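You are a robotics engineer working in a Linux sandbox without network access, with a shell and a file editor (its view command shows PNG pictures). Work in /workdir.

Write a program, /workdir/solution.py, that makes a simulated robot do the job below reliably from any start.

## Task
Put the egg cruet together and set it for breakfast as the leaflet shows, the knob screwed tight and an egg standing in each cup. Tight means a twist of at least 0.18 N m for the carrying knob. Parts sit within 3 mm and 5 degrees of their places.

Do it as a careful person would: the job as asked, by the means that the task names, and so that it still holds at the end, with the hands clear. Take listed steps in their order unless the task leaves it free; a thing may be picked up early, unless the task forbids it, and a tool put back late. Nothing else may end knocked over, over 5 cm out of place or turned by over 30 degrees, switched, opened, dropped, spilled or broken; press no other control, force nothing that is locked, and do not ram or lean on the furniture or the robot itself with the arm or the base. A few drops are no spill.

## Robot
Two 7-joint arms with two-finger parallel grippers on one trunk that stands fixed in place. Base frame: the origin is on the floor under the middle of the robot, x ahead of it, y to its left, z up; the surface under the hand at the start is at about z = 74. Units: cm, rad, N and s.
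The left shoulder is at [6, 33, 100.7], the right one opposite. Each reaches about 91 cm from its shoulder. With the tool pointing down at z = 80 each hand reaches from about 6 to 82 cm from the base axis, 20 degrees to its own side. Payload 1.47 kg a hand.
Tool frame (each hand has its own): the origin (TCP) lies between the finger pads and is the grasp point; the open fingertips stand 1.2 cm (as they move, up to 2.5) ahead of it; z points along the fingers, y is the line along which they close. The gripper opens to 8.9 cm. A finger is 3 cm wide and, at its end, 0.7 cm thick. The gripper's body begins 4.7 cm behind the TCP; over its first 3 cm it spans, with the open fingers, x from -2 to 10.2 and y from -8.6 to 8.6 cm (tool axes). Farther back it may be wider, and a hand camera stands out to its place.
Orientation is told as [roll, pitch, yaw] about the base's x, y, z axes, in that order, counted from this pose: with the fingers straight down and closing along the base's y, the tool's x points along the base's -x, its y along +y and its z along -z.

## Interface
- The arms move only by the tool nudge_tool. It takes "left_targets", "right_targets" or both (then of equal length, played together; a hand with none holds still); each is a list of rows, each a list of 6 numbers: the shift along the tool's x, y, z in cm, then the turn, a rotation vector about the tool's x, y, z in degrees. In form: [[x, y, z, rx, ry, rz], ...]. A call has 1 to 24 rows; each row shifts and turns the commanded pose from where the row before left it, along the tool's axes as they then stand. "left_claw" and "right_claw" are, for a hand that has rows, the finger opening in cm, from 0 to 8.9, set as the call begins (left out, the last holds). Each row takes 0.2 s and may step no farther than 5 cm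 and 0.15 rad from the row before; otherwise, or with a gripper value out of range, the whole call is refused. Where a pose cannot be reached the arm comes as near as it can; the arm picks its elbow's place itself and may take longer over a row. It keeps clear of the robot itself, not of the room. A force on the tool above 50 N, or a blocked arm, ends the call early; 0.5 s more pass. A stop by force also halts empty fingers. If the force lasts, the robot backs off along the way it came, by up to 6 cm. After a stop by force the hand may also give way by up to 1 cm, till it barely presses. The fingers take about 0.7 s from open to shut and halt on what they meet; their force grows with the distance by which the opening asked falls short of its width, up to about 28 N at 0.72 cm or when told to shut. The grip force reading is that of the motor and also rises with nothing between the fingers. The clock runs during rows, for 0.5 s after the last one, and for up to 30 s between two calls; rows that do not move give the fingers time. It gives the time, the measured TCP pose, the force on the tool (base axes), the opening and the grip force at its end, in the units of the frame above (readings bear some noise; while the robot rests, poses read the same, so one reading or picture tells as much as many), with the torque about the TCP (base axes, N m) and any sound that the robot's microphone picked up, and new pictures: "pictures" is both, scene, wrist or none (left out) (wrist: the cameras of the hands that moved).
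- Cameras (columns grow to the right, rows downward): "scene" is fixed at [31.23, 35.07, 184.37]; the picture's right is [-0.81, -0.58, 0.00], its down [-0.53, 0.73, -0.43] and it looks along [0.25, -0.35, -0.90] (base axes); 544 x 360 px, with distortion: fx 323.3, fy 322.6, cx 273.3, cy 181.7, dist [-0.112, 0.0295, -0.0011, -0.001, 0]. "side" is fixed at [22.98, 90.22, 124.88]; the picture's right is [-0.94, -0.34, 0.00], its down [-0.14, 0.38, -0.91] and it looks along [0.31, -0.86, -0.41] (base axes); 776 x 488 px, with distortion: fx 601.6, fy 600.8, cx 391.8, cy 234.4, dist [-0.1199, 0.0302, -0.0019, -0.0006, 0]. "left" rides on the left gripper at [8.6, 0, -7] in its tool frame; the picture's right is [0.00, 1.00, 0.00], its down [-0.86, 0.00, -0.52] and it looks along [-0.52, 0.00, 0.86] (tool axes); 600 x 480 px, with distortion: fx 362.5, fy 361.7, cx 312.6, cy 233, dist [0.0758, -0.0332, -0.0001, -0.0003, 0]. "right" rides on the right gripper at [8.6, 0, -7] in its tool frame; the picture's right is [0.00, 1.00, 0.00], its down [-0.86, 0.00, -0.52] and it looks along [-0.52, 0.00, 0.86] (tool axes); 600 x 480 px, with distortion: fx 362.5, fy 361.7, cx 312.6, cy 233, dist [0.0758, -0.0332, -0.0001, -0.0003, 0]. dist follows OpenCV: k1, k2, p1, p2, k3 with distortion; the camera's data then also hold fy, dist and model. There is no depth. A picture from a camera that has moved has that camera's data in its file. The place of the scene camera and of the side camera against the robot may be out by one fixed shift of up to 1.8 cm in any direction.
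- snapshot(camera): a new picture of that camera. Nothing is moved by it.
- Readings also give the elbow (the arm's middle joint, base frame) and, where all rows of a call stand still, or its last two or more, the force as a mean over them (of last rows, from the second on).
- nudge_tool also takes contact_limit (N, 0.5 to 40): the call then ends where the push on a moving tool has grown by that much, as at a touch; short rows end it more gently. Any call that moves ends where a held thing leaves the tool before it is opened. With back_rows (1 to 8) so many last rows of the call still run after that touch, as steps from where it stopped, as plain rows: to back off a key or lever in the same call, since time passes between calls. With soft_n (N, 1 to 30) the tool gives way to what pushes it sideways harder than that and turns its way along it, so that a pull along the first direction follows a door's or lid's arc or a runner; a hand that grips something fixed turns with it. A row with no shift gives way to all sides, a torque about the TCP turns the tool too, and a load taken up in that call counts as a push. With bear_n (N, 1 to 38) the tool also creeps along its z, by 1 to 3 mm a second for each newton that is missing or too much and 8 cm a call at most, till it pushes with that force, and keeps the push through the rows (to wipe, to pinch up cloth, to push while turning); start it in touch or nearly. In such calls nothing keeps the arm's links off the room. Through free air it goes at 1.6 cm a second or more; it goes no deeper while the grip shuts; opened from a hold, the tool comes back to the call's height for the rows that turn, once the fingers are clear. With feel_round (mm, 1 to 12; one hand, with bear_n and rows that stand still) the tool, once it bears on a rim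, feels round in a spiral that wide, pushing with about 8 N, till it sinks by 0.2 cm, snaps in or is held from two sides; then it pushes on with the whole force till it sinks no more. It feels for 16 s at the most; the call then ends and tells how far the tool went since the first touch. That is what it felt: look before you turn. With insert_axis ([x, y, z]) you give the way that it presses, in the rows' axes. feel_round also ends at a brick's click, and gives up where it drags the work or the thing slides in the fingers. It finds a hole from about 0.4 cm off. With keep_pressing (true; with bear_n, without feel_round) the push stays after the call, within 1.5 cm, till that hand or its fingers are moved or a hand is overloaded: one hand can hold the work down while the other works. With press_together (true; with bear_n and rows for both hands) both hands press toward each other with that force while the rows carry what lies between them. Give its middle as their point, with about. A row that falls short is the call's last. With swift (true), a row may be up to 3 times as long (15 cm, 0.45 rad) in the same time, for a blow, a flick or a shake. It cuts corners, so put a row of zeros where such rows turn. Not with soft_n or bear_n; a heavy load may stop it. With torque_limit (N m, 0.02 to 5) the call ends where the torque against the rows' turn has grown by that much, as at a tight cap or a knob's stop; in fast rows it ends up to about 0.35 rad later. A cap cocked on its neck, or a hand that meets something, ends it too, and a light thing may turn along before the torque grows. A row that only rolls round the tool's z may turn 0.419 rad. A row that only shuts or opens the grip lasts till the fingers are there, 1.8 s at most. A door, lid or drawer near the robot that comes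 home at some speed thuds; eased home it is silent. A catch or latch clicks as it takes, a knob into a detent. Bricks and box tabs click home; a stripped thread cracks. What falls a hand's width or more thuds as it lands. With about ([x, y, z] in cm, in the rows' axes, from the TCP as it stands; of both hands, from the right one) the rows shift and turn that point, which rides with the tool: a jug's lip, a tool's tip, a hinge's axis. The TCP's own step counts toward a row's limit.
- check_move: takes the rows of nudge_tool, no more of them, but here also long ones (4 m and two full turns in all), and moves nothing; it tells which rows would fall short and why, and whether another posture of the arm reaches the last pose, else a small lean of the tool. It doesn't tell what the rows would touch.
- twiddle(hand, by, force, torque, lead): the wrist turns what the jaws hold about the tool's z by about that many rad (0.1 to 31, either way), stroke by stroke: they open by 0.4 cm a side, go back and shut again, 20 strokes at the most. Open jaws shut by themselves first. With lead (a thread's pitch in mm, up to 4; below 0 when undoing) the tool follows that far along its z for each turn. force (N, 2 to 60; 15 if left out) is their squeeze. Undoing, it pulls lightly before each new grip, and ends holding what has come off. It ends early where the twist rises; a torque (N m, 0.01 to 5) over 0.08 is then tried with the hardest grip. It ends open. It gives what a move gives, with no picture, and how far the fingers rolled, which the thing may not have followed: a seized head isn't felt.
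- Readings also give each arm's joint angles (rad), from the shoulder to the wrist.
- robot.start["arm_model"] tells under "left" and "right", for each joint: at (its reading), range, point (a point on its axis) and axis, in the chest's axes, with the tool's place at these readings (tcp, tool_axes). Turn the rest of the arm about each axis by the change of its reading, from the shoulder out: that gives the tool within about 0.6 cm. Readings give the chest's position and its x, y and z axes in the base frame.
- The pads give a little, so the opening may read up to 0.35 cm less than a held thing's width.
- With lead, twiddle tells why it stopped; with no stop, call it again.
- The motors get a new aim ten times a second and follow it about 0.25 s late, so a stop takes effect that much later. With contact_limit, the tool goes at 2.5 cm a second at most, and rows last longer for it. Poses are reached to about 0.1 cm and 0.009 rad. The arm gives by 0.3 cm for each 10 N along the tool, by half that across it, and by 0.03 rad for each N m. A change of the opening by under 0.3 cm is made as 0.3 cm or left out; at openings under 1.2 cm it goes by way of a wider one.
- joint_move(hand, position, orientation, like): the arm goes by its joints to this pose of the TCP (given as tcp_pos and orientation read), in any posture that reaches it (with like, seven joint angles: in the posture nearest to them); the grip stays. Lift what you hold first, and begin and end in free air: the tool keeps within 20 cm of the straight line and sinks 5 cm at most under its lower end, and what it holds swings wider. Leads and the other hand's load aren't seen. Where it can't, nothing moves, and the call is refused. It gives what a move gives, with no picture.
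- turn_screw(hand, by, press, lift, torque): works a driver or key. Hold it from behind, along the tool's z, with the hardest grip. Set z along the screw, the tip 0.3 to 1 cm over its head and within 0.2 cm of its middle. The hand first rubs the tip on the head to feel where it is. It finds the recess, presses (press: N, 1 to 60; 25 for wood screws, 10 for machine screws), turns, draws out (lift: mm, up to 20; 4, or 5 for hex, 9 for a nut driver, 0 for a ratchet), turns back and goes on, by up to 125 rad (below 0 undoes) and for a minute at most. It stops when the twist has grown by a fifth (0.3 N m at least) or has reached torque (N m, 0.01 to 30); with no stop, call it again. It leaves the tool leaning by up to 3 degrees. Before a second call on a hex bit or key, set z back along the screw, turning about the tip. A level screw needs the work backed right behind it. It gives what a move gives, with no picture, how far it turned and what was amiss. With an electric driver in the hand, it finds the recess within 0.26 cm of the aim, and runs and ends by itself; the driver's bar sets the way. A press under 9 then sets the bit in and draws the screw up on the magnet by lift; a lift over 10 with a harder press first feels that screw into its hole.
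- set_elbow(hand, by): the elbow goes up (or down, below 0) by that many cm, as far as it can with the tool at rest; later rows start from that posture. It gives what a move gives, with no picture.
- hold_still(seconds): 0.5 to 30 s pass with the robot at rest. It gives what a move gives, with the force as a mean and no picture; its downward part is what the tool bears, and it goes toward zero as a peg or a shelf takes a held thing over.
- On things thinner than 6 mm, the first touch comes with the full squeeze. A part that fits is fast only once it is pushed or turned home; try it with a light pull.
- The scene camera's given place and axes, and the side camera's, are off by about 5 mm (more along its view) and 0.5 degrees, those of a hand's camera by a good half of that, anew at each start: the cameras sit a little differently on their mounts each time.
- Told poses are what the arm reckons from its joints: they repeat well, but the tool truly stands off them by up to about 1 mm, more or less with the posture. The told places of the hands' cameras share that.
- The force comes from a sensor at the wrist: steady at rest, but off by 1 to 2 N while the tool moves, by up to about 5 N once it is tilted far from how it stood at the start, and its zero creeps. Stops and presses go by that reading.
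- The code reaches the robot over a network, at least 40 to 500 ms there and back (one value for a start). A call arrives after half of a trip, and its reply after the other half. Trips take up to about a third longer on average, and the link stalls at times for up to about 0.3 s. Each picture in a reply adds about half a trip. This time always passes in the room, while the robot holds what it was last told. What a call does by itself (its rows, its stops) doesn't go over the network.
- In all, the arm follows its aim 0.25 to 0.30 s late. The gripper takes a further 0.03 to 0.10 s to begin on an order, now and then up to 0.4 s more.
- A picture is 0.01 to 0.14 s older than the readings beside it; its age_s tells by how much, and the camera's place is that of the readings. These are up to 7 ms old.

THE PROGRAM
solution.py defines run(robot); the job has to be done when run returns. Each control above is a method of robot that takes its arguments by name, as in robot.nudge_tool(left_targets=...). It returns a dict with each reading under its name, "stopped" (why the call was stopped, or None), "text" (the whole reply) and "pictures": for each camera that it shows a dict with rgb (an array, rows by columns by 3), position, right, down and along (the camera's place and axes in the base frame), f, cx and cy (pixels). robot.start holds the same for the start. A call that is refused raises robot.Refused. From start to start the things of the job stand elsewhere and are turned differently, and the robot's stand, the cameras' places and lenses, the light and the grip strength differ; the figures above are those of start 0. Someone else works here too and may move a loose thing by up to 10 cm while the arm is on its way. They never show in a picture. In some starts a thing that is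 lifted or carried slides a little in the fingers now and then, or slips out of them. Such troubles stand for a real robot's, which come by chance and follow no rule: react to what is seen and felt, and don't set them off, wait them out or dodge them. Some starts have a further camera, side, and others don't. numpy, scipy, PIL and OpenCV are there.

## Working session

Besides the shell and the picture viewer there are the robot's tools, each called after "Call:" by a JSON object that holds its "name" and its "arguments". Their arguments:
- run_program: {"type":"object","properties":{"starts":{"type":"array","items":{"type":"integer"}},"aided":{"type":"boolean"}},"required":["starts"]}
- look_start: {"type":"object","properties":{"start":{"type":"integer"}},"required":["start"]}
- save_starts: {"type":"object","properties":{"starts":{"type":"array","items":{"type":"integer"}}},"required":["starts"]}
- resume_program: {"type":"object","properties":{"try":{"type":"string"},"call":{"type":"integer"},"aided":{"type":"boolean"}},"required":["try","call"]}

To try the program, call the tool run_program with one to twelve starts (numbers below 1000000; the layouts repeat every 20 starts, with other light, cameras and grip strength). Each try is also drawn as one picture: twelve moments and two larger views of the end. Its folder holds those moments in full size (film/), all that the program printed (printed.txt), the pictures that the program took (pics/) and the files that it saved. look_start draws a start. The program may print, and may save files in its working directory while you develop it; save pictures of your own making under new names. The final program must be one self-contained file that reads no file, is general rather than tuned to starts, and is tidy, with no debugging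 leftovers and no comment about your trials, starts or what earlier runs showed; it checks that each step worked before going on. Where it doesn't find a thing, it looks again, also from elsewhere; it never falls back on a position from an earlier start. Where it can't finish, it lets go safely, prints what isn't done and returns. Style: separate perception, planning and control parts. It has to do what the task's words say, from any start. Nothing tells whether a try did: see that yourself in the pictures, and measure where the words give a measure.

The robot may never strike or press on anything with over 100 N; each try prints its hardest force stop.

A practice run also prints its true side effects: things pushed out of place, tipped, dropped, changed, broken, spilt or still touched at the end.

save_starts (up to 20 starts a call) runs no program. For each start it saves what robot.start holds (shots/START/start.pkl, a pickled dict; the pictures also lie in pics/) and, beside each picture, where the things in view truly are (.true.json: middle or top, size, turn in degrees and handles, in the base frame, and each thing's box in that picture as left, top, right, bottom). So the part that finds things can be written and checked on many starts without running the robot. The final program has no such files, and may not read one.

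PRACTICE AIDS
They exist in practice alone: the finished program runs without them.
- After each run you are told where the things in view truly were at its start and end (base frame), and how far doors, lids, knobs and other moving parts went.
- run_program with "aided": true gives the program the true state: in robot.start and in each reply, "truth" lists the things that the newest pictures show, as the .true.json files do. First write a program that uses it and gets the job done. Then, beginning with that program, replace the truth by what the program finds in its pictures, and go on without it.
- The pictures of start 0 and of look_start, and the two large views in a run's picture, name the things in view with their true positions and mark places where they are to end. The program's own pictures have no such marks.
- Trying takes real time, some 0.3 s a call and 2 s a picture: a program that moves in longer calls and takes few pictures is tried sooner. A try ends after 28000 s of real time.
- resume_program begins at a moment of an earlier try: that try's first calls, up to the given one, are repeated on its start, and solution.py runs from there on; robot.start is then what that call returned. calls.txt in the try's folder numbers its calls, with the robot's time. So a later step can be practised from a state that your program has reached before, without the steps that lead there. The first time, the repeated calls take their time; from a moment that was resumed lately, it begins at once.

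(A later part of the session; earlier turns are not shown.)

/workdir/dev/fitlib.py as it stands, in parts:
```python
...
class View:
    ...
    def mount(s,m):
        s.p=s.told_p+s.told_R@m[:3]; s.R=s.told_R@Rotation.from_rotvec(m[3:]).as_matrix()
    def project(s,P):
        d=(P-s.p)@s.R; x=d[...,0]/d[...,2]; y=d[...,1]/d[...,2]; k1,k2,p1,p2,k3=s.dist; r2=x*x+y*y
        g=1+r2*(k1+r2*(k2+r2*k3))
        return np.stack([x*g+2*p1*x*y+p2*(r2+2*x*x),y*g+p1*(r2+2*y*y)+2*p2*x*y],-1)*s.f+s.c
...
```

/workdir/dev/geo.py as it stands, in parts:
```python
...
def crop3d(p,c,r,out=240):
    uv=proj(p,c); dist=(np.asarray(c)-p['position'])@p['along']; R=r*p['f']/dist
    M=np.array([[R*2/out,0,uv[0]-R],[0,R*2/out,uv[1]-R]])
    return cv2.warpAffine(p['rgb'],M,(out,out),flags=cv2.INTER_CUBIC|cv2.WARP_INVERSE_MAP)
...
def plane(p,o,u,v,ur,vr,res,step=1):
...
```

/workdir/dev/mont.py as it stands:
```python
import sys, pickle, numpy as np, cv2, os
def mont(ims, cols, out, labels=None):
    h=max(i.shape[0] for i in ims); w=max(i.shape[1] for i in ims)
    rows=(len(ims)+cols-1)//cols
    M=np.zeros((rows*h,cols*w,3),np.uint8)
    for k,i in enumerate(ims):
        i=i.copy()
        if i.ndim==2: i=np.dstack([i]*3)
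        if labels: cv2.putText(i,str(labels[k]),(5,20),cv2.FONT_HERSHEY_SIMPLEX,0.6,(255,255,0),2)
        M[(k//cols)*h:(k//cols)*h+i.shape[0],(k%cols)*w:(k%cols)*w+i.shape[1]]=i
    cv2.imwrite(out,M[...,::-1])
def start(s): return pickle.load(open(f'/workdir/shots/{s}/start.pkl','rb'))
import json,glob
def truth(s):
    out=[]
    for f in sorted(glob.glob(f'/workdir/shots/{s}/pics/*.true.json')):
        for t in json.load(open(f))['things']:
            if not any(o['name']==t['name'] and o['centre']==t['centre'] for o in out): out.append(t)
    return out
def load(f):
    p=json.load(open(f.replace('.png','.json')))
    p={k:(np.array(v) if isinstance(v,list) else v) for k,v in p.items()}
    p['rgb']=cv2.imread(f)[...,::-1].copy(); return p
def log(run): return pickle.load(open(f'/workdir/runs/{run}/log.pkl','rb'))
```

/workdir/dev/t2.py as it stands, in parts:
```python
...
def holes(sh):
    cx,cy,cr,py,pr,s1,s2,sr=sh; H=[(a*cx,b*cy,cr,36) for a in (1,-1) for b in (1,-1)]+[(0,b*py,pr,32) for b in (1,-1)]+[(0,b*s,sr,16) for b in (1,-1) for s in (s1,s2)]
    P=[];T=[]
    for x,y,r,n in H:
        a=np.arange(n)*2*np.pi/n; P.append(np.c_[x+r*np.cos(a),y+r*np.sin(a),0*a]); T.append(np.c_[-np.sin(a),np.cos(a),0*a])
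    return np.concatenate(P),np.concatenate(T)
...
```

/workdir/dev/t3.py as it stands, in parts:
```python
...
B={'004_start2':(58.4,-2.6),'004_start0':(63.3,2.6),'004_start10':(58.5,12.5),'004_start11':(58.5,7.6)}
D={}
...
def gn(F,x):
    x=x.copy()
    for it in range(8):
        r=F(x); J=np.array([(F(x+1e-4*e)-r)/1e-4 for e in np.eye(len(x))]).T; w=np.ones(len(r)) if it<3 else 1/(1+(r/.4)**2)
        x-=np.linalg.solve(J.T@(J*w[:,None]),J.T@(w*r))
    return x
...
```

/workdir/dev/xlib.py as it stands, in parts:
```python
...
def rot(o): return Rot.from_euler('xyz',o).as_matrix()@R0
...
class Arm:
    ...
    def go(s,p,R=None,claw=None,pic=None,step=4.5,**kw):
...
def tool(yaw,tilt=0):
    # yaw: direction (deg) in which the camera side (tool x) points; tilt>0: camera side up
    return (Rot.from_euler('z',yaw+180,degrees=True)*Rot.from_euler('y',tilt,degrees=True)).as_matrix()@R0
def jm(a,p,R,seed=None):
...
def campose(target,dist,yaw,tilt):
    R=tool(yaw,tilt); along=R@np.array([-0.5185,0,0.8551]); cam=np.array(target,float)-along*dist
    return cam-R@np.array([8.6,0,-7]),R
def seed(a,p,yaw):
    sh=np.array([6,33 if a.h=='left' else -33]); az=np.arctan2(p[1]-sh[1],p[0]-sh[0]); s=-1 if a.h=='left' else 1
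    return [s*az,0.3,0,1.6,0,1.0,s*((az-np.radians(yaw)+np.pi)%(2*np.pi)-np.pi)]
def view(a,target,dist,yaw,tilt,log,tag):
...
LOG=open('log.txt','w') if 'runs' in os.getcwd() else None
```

```bash
cd /workdir/dev; python3 - <<'E'
s=open('t3.py').read().split('for mode in (0,1)')[0]
exec(s)
s0=np.array([4.7,3.6,1.75,9,1.5,3.2,5.8,.485]); P0=holes(s0)[0]
for run,hand in (('004_start11','left'),('004_start2','right'),('004_start0','right'),('004_start0','left')):
    VV=[d for d in D[run] if d[0].pic['hand']==hand]
    def F(y):
        out=[]; P=P0@Rotation.from_euler('z',y[3]).as_matrix().T+y[:3]
        for k,(v,uv,n,w) in enumerate(VV):
            v.mount(y[4:10]); d=y[10+6*k:16+6*k]; tcp=np.array(v.pic['read'][hand+'_tcp_pos']); Rk=Rotation.from_rotvec(d[3:]).as_matrix()
            out.append(((v.project((P-tcp)@Rk.T+tcp+d[:3])-uv)*n).sum(1)*np.sqrt(w))
        return np.r_[np.concatenate(out)/2,y[10:]/np.tile([.1]*3+[.002]*3,6)*.3,y[7:10]/.004*.3,(y[2]-75.72)/.05*.3]
    y=np.r_[B[run],75.7,0,np.zeros(42)]; y=gn(F,y); print(run,hand[0],y[:4],y[4:7],np.degrees(y[7:10]).round(2),(2*F(y)[:-40].reshape(6,-1).std(1)).round(2))
    d=y[10:].reshape(6,6); print(np.c_[d[:,:3]*10,np.degrees(d[:,3:]),[v[0].pic['read'][hand+'_joint angles'] for v in VV]].round(2))
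E
```

```text
004_start11 l [58.229  7.579 75.729 -0.004] [-0.002 -0.077 -0.386] [-0.22  0.22 -0.07] [0.22 0.19 0.2  0.2  0.19 0.17]
[[ 0.09  0.46 -0.43  0.07 -0.03  0.15  0.39 -0.06  0.17  2.26 -0.76  0.47  1.17]
 [-0.36 -0.07 -0.25  0.01  0.13 -0.05  0.46  0.11 -0.01  2.29 -0.    0.2   0.  ]
 [ 0.13  0.33 -1.23  0.12  0.04 -0.    0.46  0.18 -0.01  2.79  0.   -0.83  0.  ]
 [ 0.71  0.4   0.6   0.03 -0.01  0.13  0.72  0.3  -0.02  1.88 -0.75  0.93  1.76]
 [-0.67 -0.91  0.69 -0.09  0.1  -0.25  0.18  0.22  0.05  2.01  0.8   0.78 -1.64]
 [ 0.09 -0.43  0.85  0.06  0.04 -0.03  0.35  0.18 -0.01  1.94  0.07  0.96  2.48]]
004_start2 r [58.462 -2.579 75.721 -0.002] [-0.29  -0.044 -0.003] [-0.04 -0.11  0.08] [0.24 0.21 0.16 0.2  0.18 0.19]
[[ 0.19 -0.24 -0.29  0.05 -0.02 -0.01  0.5   0.01  0.13  2.17 -0.82  0.54  1.26]
 [ 0.01  0.05  0.13 -0.03  0.01 -0.02  0.44  0.16  0.06  2.22 -0.04  0.22  0.03]
 [-0.21  0.35  0.27 -0.   -0.05  0.03  0.49  0.21  0.01  2.73 -0.01 -0.81  0.  ]
 [-0.01  0.04  0.22 -0.02  0.01 -0.    0.77  0.36 -0.01  1.8  -0.74  0.95  1.74]
 [ 0.03 -0.4   0.04 -0.04 -0.   -0.03  0.26  0.27  0.04  1.94  0.78  0.78 -1.61]
 [-0.02  0.18 -0.35 -0.02 -0.02  0.05  0.44  0.23 -0.04  1.86  0.07  0.98  2.48]]
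004_start0 r [63.33   2.596 75.718 -0.   ] [ 0.115  0.021 -0.003] [-0.03 -0.08 -0.01] [0.21 0.21 0.18 0.2  0.2  0.17]
[[-0.16  0.17 -0.28  0.   -0.01 -0.    0.72  0.26 -0.05  1.86 -0.73  0.6   1.2 ]
 [ 0.26 -0.15 -0.23 -0.02  0.03 -0.01  0.54  0.38  0.    1.9  -0.    0.32  0.  ]
 [-0.21  0.15  0.35  0.03 -0.06  0.03  0.55  0.36 -0.01  2.46 -0.   -0.69  0.01]
 [ 0.07  0.03 -0.01 -0.02  0.03 -0.01  0.78  0.61 -0.02  1.42 -0.68  1.03  1.61]
 [ 0.14 -0.13 -0.   -0.04  0.02 -0.02  0.32  0.52  0.04  1.59  0.7   0.85 -1.49]
 [-0.1  -0.07  0.08 -0.02  0.02  0.02  0.46  0.5  -0.    1.48  0.06  1.09  2.5 ]]
004_start0 l [63.458  2.316 75.717 -0.002] [ 0.269 -0.053  0.33 ] [-0.25  0.24 -0.02] [0.2  0.19 0.17 0.2  0.18 0.17]
[[ 0.15 -0.35 -0.5   0.01 -0.02 -0.02  0.61  0.15 -0.04  2.01 -0.74  0.51  1.15]
 [ 0.03  0.03 -0.04 -0.01  0.01  0.02  0.45  0.3   0.01  2.02  0.    0.28 -0.01]
 [-0.2  -0.01  0.37 -0.01 -0.08 -0.    0.44  0.3   0.02  2.56  0.01 -0.74 -0.01]
 [-0.1   0.04  0.13 -0.    0.02 -0.04  0.71  0.51 -0.01  1.58 -0.71  0.99  1.67]
 [ 0.24  0.17 -0.18 -0.01  0.    0.06  0.26  0.42  0.01  1.73  0.76  0.82 -1.56]
 [-0.11  0.1   0.09 -0.03 -0.01 -0.03  0.41  0.4  -0.04  1.63  0.08  1.05  2.49]]
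```

```bash
cd /workdir; cat > dev/e4.py <<'E'
import builtins
def run(robot):
    global print
    L=Arm(robot,'left');R=Arm(robot,'right'); log=[]
    print=lambda *a,**k: builtins.print(*a,file=LOG)
    def J(a,p,yaw,tilt): jm(a,p,tool(yaw,tilt),seed(a,p,yaw))
    def snap(a,tag,other=None):
        pic=robot.snapshot(camera=a.h)['pictures'][a.h]; pic['tag']=tag; pic['hand']=a.h; pic['read']={k:v for k,v in (other or a).last.items() if k!='pictures'}; log.append(pic)
    def grip(a,w):
        a.last=robot.nudge_tool(**{a.h+'_targets':[[0]*6],a.h+'_claw':w}); print('grip',w,a.last[a.h+'_gripper_width'],a.last[a.h+'_grip_force'],a.last[a.h+'_force'],a.last['clock'])
    def show(a,b,tag,p,yaw,w,lift=0,under=False):
        s=1 if a.h=='left' else -1
        J(a,[p[0],p[1],97],yaw,0); a.go([p[0],p[1],p[2]+4],claw=w); snap(a,tag+'_pre'); a.go(p,step=2); grip(a,0)
        snap(a,tag+'_held0'); a.go([p[0],p[1],p[2]+4],step=1.5); a.go([p[0],p[1],97+lift])
        J(a,[48,s*8,100+lift],90,0); snap(a,tag+'_held'); snap(b,tag+'_a',a)
        a.go(a.p,tool(0,0)); snap(b,tag+'_b',a)
        if under:
            J(a,[48,s*7,99],-s*90,60); snap(b,tag+'_c',a)
        J(a,[p[0],p[1],97+lift],yaw,0); a.go([p[0],p[1],p[2]+3]); a.go([p[0],p[1],p[2]+.1],step=1); grip(a,w); a.go([p[0],p[1],97])
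    J(R,[50,-25,103],0,0); J(L,[50,25,103],0,0)
    p,Rr=campose([48,8,96.5],19,-90,-57); J(R,p,-90,-57)
    show(L,R,'col',[52.2,20.8,81.0],90,5,under=True)
    show(L,R,'cup',[52.8,34.5,80.2],0,7,under=True)
    show(L,R,'bar',[72.4,32.3,77.6],-49,5)
    view(L,[68,18,76],17,0,31,log,'knob1'); L.go(L.p+[0,0,8]); view(L,[68,18,76],18,60,10,log,'knob2'); L.go(L.p+[0,0,8]); view(L,[68,18,76],18,-70,25,log,'knob3'); L.go(L.p+[0,0,8])
    J(L,[50,25,103],0,0); J(R,[50,-25,103],0,0)
    p,Rr=campose([48,-8,96.5],19,90,-57); J(L,p,90,-57)
    show(R,L,'egg',[44.7,-24.4,78.2],0,7)
    show(R,L,'pep',[64.1,-19.3,81.2],0,5,under=True)
    show(R,L,'spoon',[68.9,-29.5,84.0],0,2.5,lift=2)
    pickle.dump(log,open('log.pkl','wb')); LOG.close()
E
cat dev/xlib.py dev/e4.py > solution.py
```

```text
(no output)
```

Call:
{"name": "run_program", "arguments": {"starts": [2]}}

```text
start 2: the program ran to its end; ended at 184 s after 129 calls; force stops 0; side effects: none; picture: runs/005_start2/film.png
truly, at the start (base frame, cm): wooden column middle [52.2, 20.8, 77.3], turned 111.0 degrees; spoon bar middle [72.4, 32.3, 75.4], turned 131.0 degrees; egg cup middle [52.8, 34.5, 77.1], turned -92.0 degrees; boiled egg middle [42.8, -16.3, 76.8], turned 109.0 degrees; egg cup middle [49.9, 14.9, 77.1], turned 74.0 degrees; boiled egg middle [44.7, -24.4, 76.8], turned 135.0 degrees; egg cup middle [61.3, 31.9, 77.1], turned -92.0 degrees; boiled egg middle [49.0, -41.8, 77.7], turned -99.0 degrees; egg cup middle [60.8, 16.8, 77.1], turned 1.0 degrees; boiled egg middle [56.4, -37.1, 77.7], turned 114.0 degrees; egg spoon middle [68.9, -20.5, 80.7], turned -90.0 degrees; egg spoon middle [68.9, -25.0, 80.7], turned -90.0 degrees; egg spoon middle [68.9, -29.5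, 80.7], turned -90.0 degrees; egg spoon middle [68.9, -34.0, 80.7], turned -90.0 degrees; salt pot middle [64.3, -47.4, 75.4], turned -179.0 degrees; pepper pot middle [64.1, -19.3, 77.7], turned -24.0 degrees
truly, at the end (base frame, cm): wooden column middle [52.2, 20.8, 77.3], turned 109.0 degrees; spoon bar middle [72.4, 32.3, 75.4], turned 131.0 degrees; egg cup middle [52.8, 34.5, 77.1], turned -92.0 degrees; boiled egg middle [42.8, -16.3, 76.8], turned 109.0 degrees; egg cup middle [49.9, 14.9, 77.1], turned 74.0 degrees; boiled egg middle [37.6, -22.2, 76.1], turned 64.0 degrees; egg cup middle [61.3, 31.9, 77.1], turned -92.0 degrees; boiled egg middle [49.0, -41.8, 77.7], turned -99.0 degrees; egg cup middle [60.8, 16.8, 77.1], turned 1.0 degrees; boiled egg middle [56.4, -37.1, 77.7], turned 114.0 degrees; egg spoon middle [68.9, -20.5, 80.7], turned -90.0 degrees; egg spoon middle [68.9, -25.0, 80.7], turned -90.0 degrees; egg spoon middle [68.8, -29.4, 80.7], turned -91.0 degrees; egg spoon middle [68.9, -34.0, 80.7], turned -90.0 degrees; salt pot middle [64.3, -47.4, 75.4], turned -179.0 degrees; pepper pot middle [64.2, -19.2, 77.7], turned -24.0 degrees
```

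```bash
cd /workdir/dev; grep -E "grip|REF|skip" ../runs/005_start2/log.txt | cut -c1-100; cat > t5.py <<'E'
from mont import *; from geo import *; from xlib import *
L=log('005_start2'); ims=[];T=[]
for p in L:
    t=p['tag']
    if t[-2:] in ('_a','_b','_c'):
        h='left' if p['hand']=='right' else 'right'; o=np.array(p['read'][h+'_tcp_pos'])
        q=dict(p); q['rgb']=(255*(p['rgb']/255.)**0.8).astype(np.uint8)
        if t[-1]=='c': ims.append(crop3d(q,o+rot(p['read'][h+'_orientation'])[:,2]*4,4,300)[::-1,::-1])
        elif t[:2]=='sp': ims.append(plane(q,o,[1,0,0],[0,0,1],(-2,2),(-10,3.5),0.026))
        elif t[:2]=='ba': ims.append(crop3d(q,o,8,300)[::-1,::-1])
        else: ims.append(plane(q,o,[1,0,0],[0,0,1],(-3,3),(-7,3),0.02))
        T.append(t)
mont(ims,8,'../tmp/a.png',T)
mont([cv2.resize(p['rgb'],None,fx=.66,fy=.66,interpolation=cv2.INTER_AREA) for p in L if p['tag'].endswith('held') or p['tag'][:4]=='knob'],5,'../tmp/b.png')
E
python3 t5.py
```

```text
grip 0 2.35 28.1 [-0.1, 0.0, 0.2] 16.1
grip 5 4.95 0.1 [-0.2, -0.1, -0.3] 37.8
grip 0 4.88 27.7 [0.2, 0.1, -0.2] 46.3
grip 7 6.95 0.1 [0.0, 0.4, 0.0] 66.5
grip 0 2.55 27.9 [0.0, -0.1, -0.3] 73.8
grip 5 4.95 0.0 [-0.1, 0.1, -0.2] 91.9
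grip 0 0.0 21.7 [-0.4, 0.0, 0.0] 118.2
grip 7 7.0 0.1 [-0.3, -0.1, 0.0] 133.4
grip 0 2.88 27.7 [-0.3, -0.3, 0.1] 140.2
grip 5 4.95 0.0 [-0.1, -0.2, 0.0] 160.8
grip 0 2.0 27.9 [-0.4, -0.1, 0.2] 166.6
grip 2.5 2.49 0.0 [-0.1, -0.1, -0.1] 182.0
```

View /workdir/tmp/a.png

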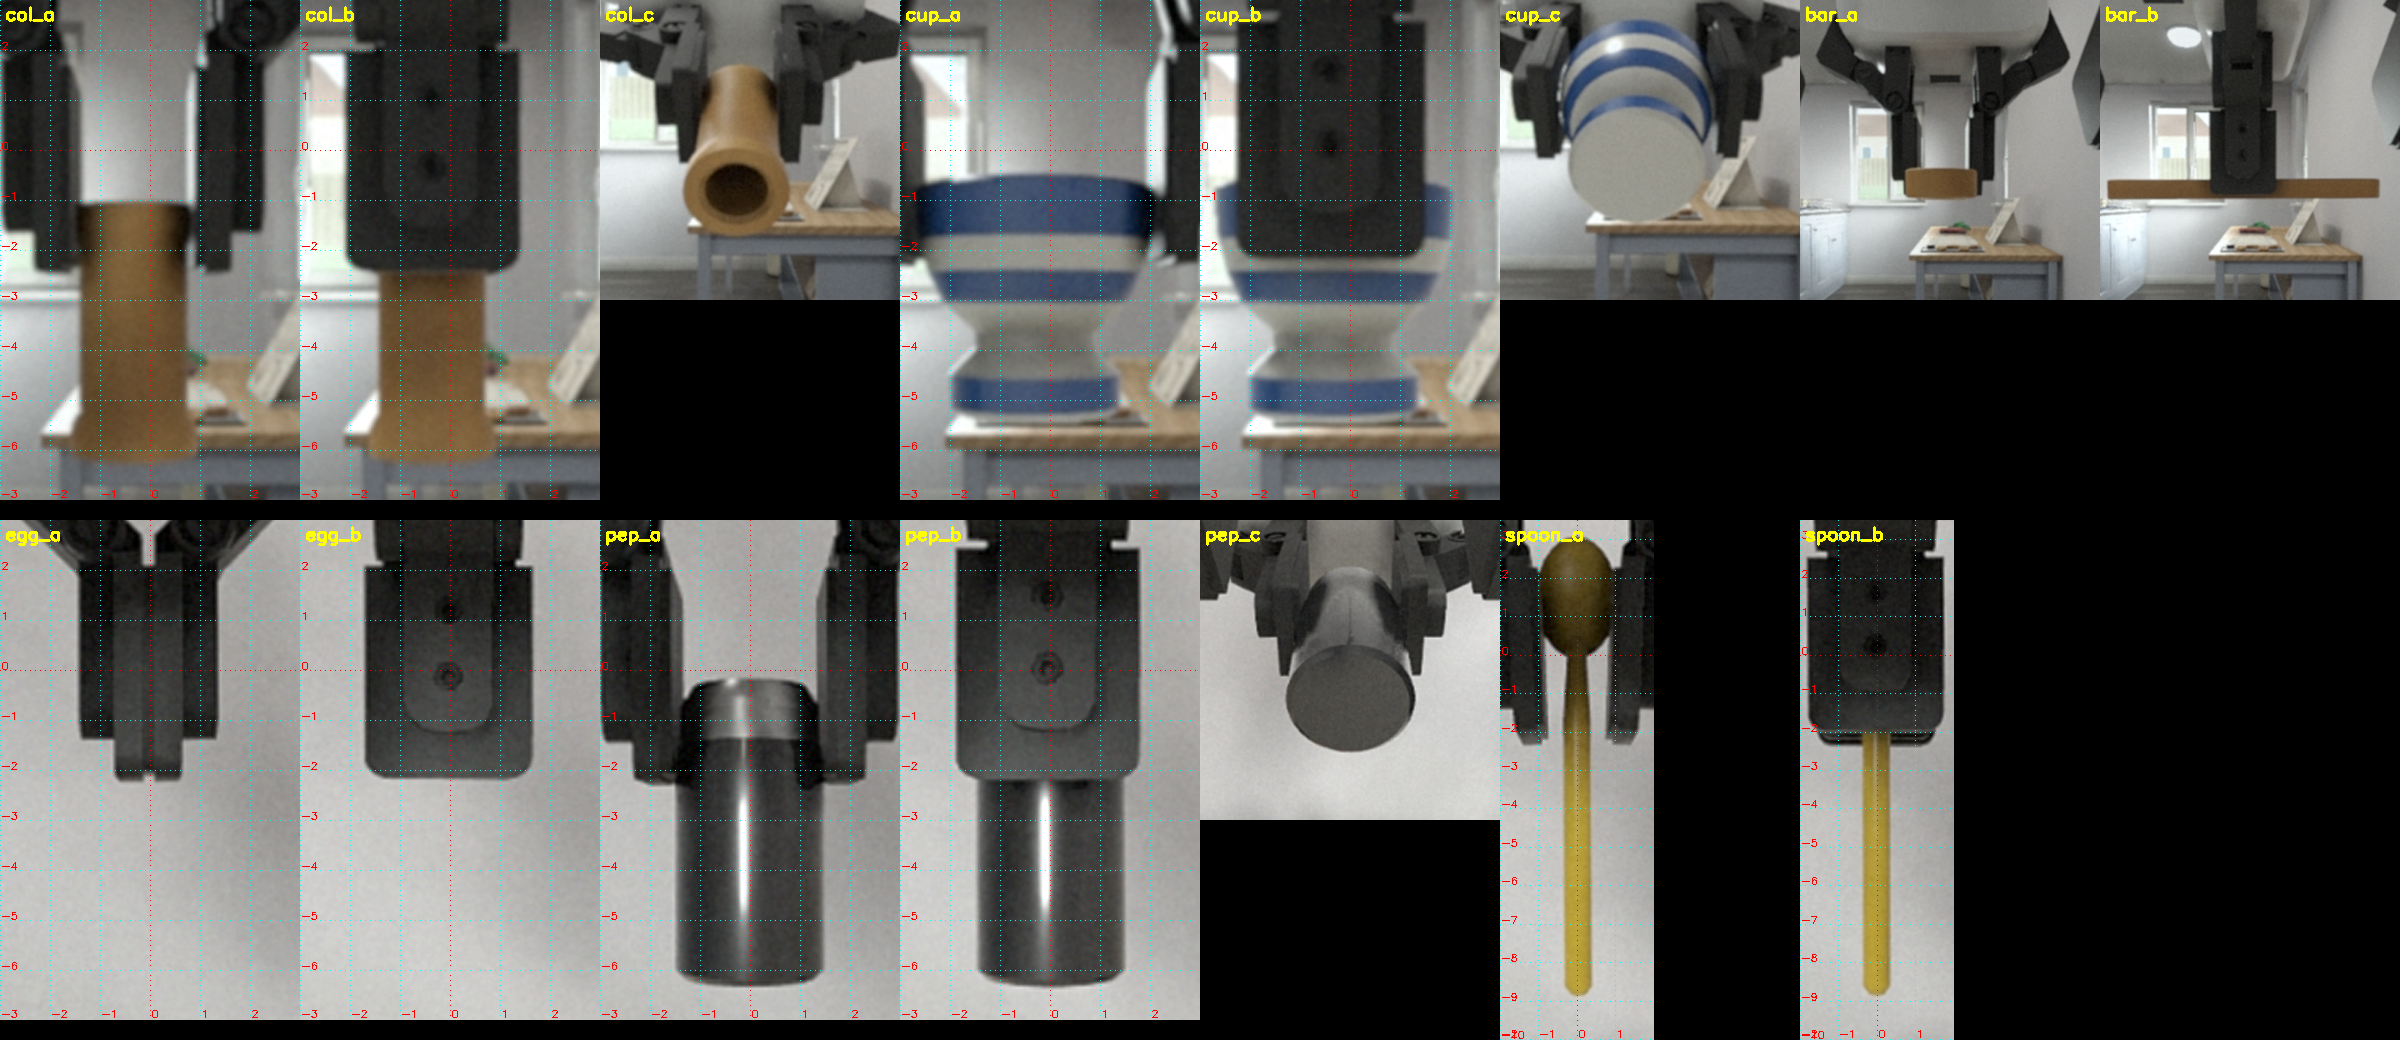

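View /workdir/tmp/b.png

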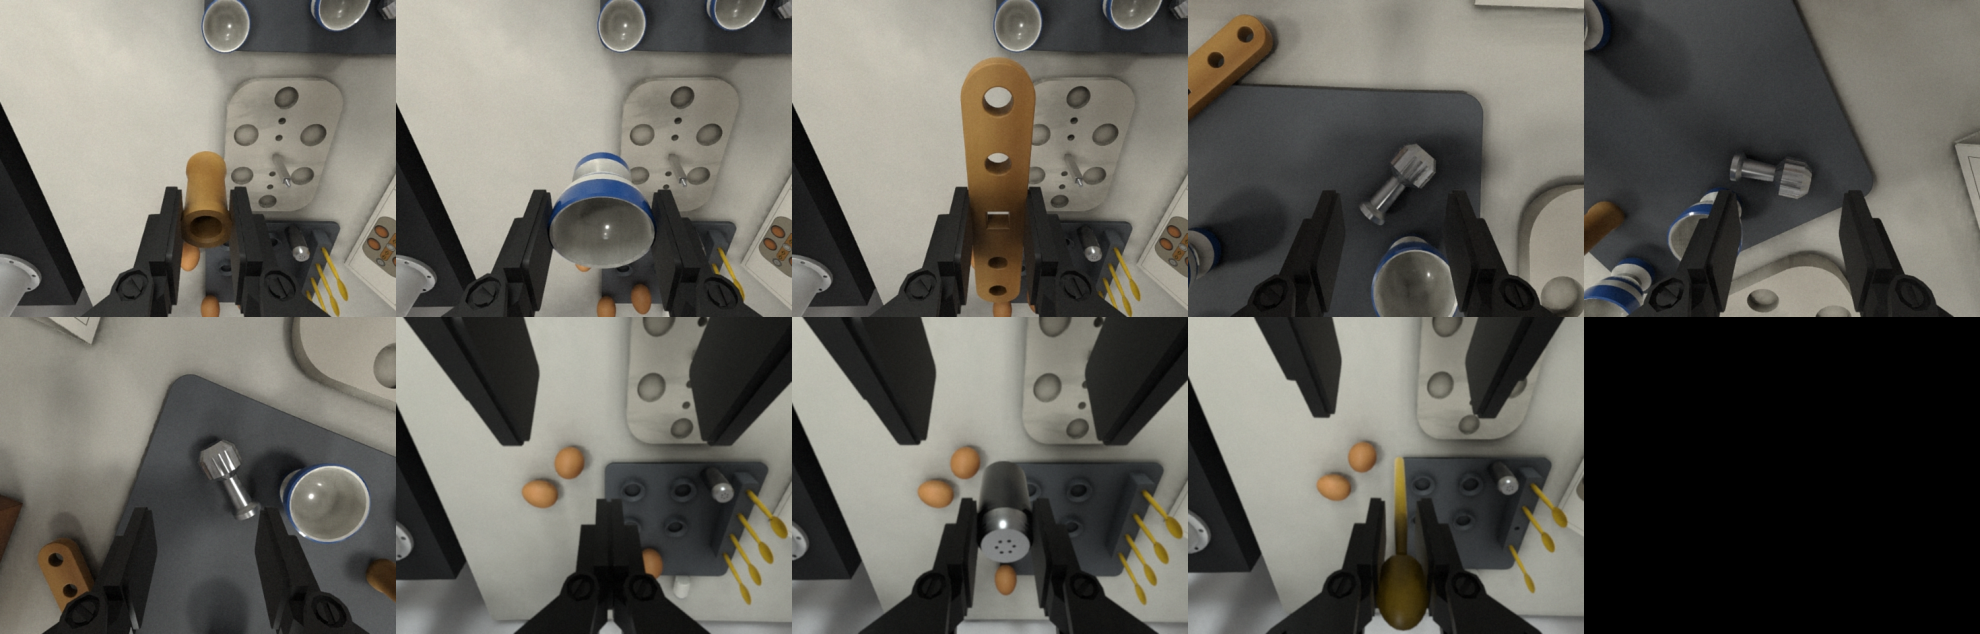

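```bash
cd /workdir/dev; grep -n -A8 "right jm \[ 44.7" ../runs/005_start2/log.txt | head -7 | cut -c1-200; python3 -c "
from mont import *; from geo import *
L={p['tag']:p for p in log('005_start2')}
ims=[L['egg_pre']['rgb'],L['egg_held0']['rgb']]+[crop3d(L['knob%d'%i],[67.3,18.3,76],3.6,480) for i in (1,3)]
mont(ims,4,'../tmp/a.png')
"
```

```text
54:right jm [ 44.7 -24.4  97. ] ik [ 0.22 -0.24 -0.    2.29 -0.    1.1   0.22] 0.0 got [0.213, -0.241, 0.005, 2.285, 0.003, 1.101, 0.22] err [0.   0.04 0.01] elbow [4.08, -33.4, 130.4] t 114.3 None
55-right go [ 44.7 -24.4  82.2] err [-0.06 -0.07 -0.02] [ 0.12  0.4  -0.21] stop None t 115.7 w 7.0 F [0.1, -0.5, -0.2]
56-right go [ 44.7 -24.4  78.2] err [-0.06 -0.01  0.04] [ 0.11  0.17 -0.21] stop None t 116.8 w 7.0 F [-0.3, -0.1, 0.3]
57-grip 0 0.0 21.7 [-0.4, 0.0, 0.0] 118.2
58-right go [ 44.7 -24.4  82.2] err [-0.03  0.    0.06] [ 0.11  0.17 -0.21] stop None t 119.6 w 0.0 F [-0.2, -0.2, 0.1]
59-right go [ 44.7 -24.4  97. ] err [-0.06  0.01 -0.03] [ 0.11  0.06 -0.21] stop None t 121.0 w 0.0 F [-0.1, -0.2, -0.1]
60-right jm [ 48  -8 100] ik [ 0.54  0.04  0.    1.89 -0.    1.2  -1.03] 0.0 got [0.412, 0.045, 0.131, 1.892, -0.01, 1.204, -1.023] err [-0.02  0.05  0.  ] elbow [11.68, -29.8, 129.71] t 123.2 None
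```

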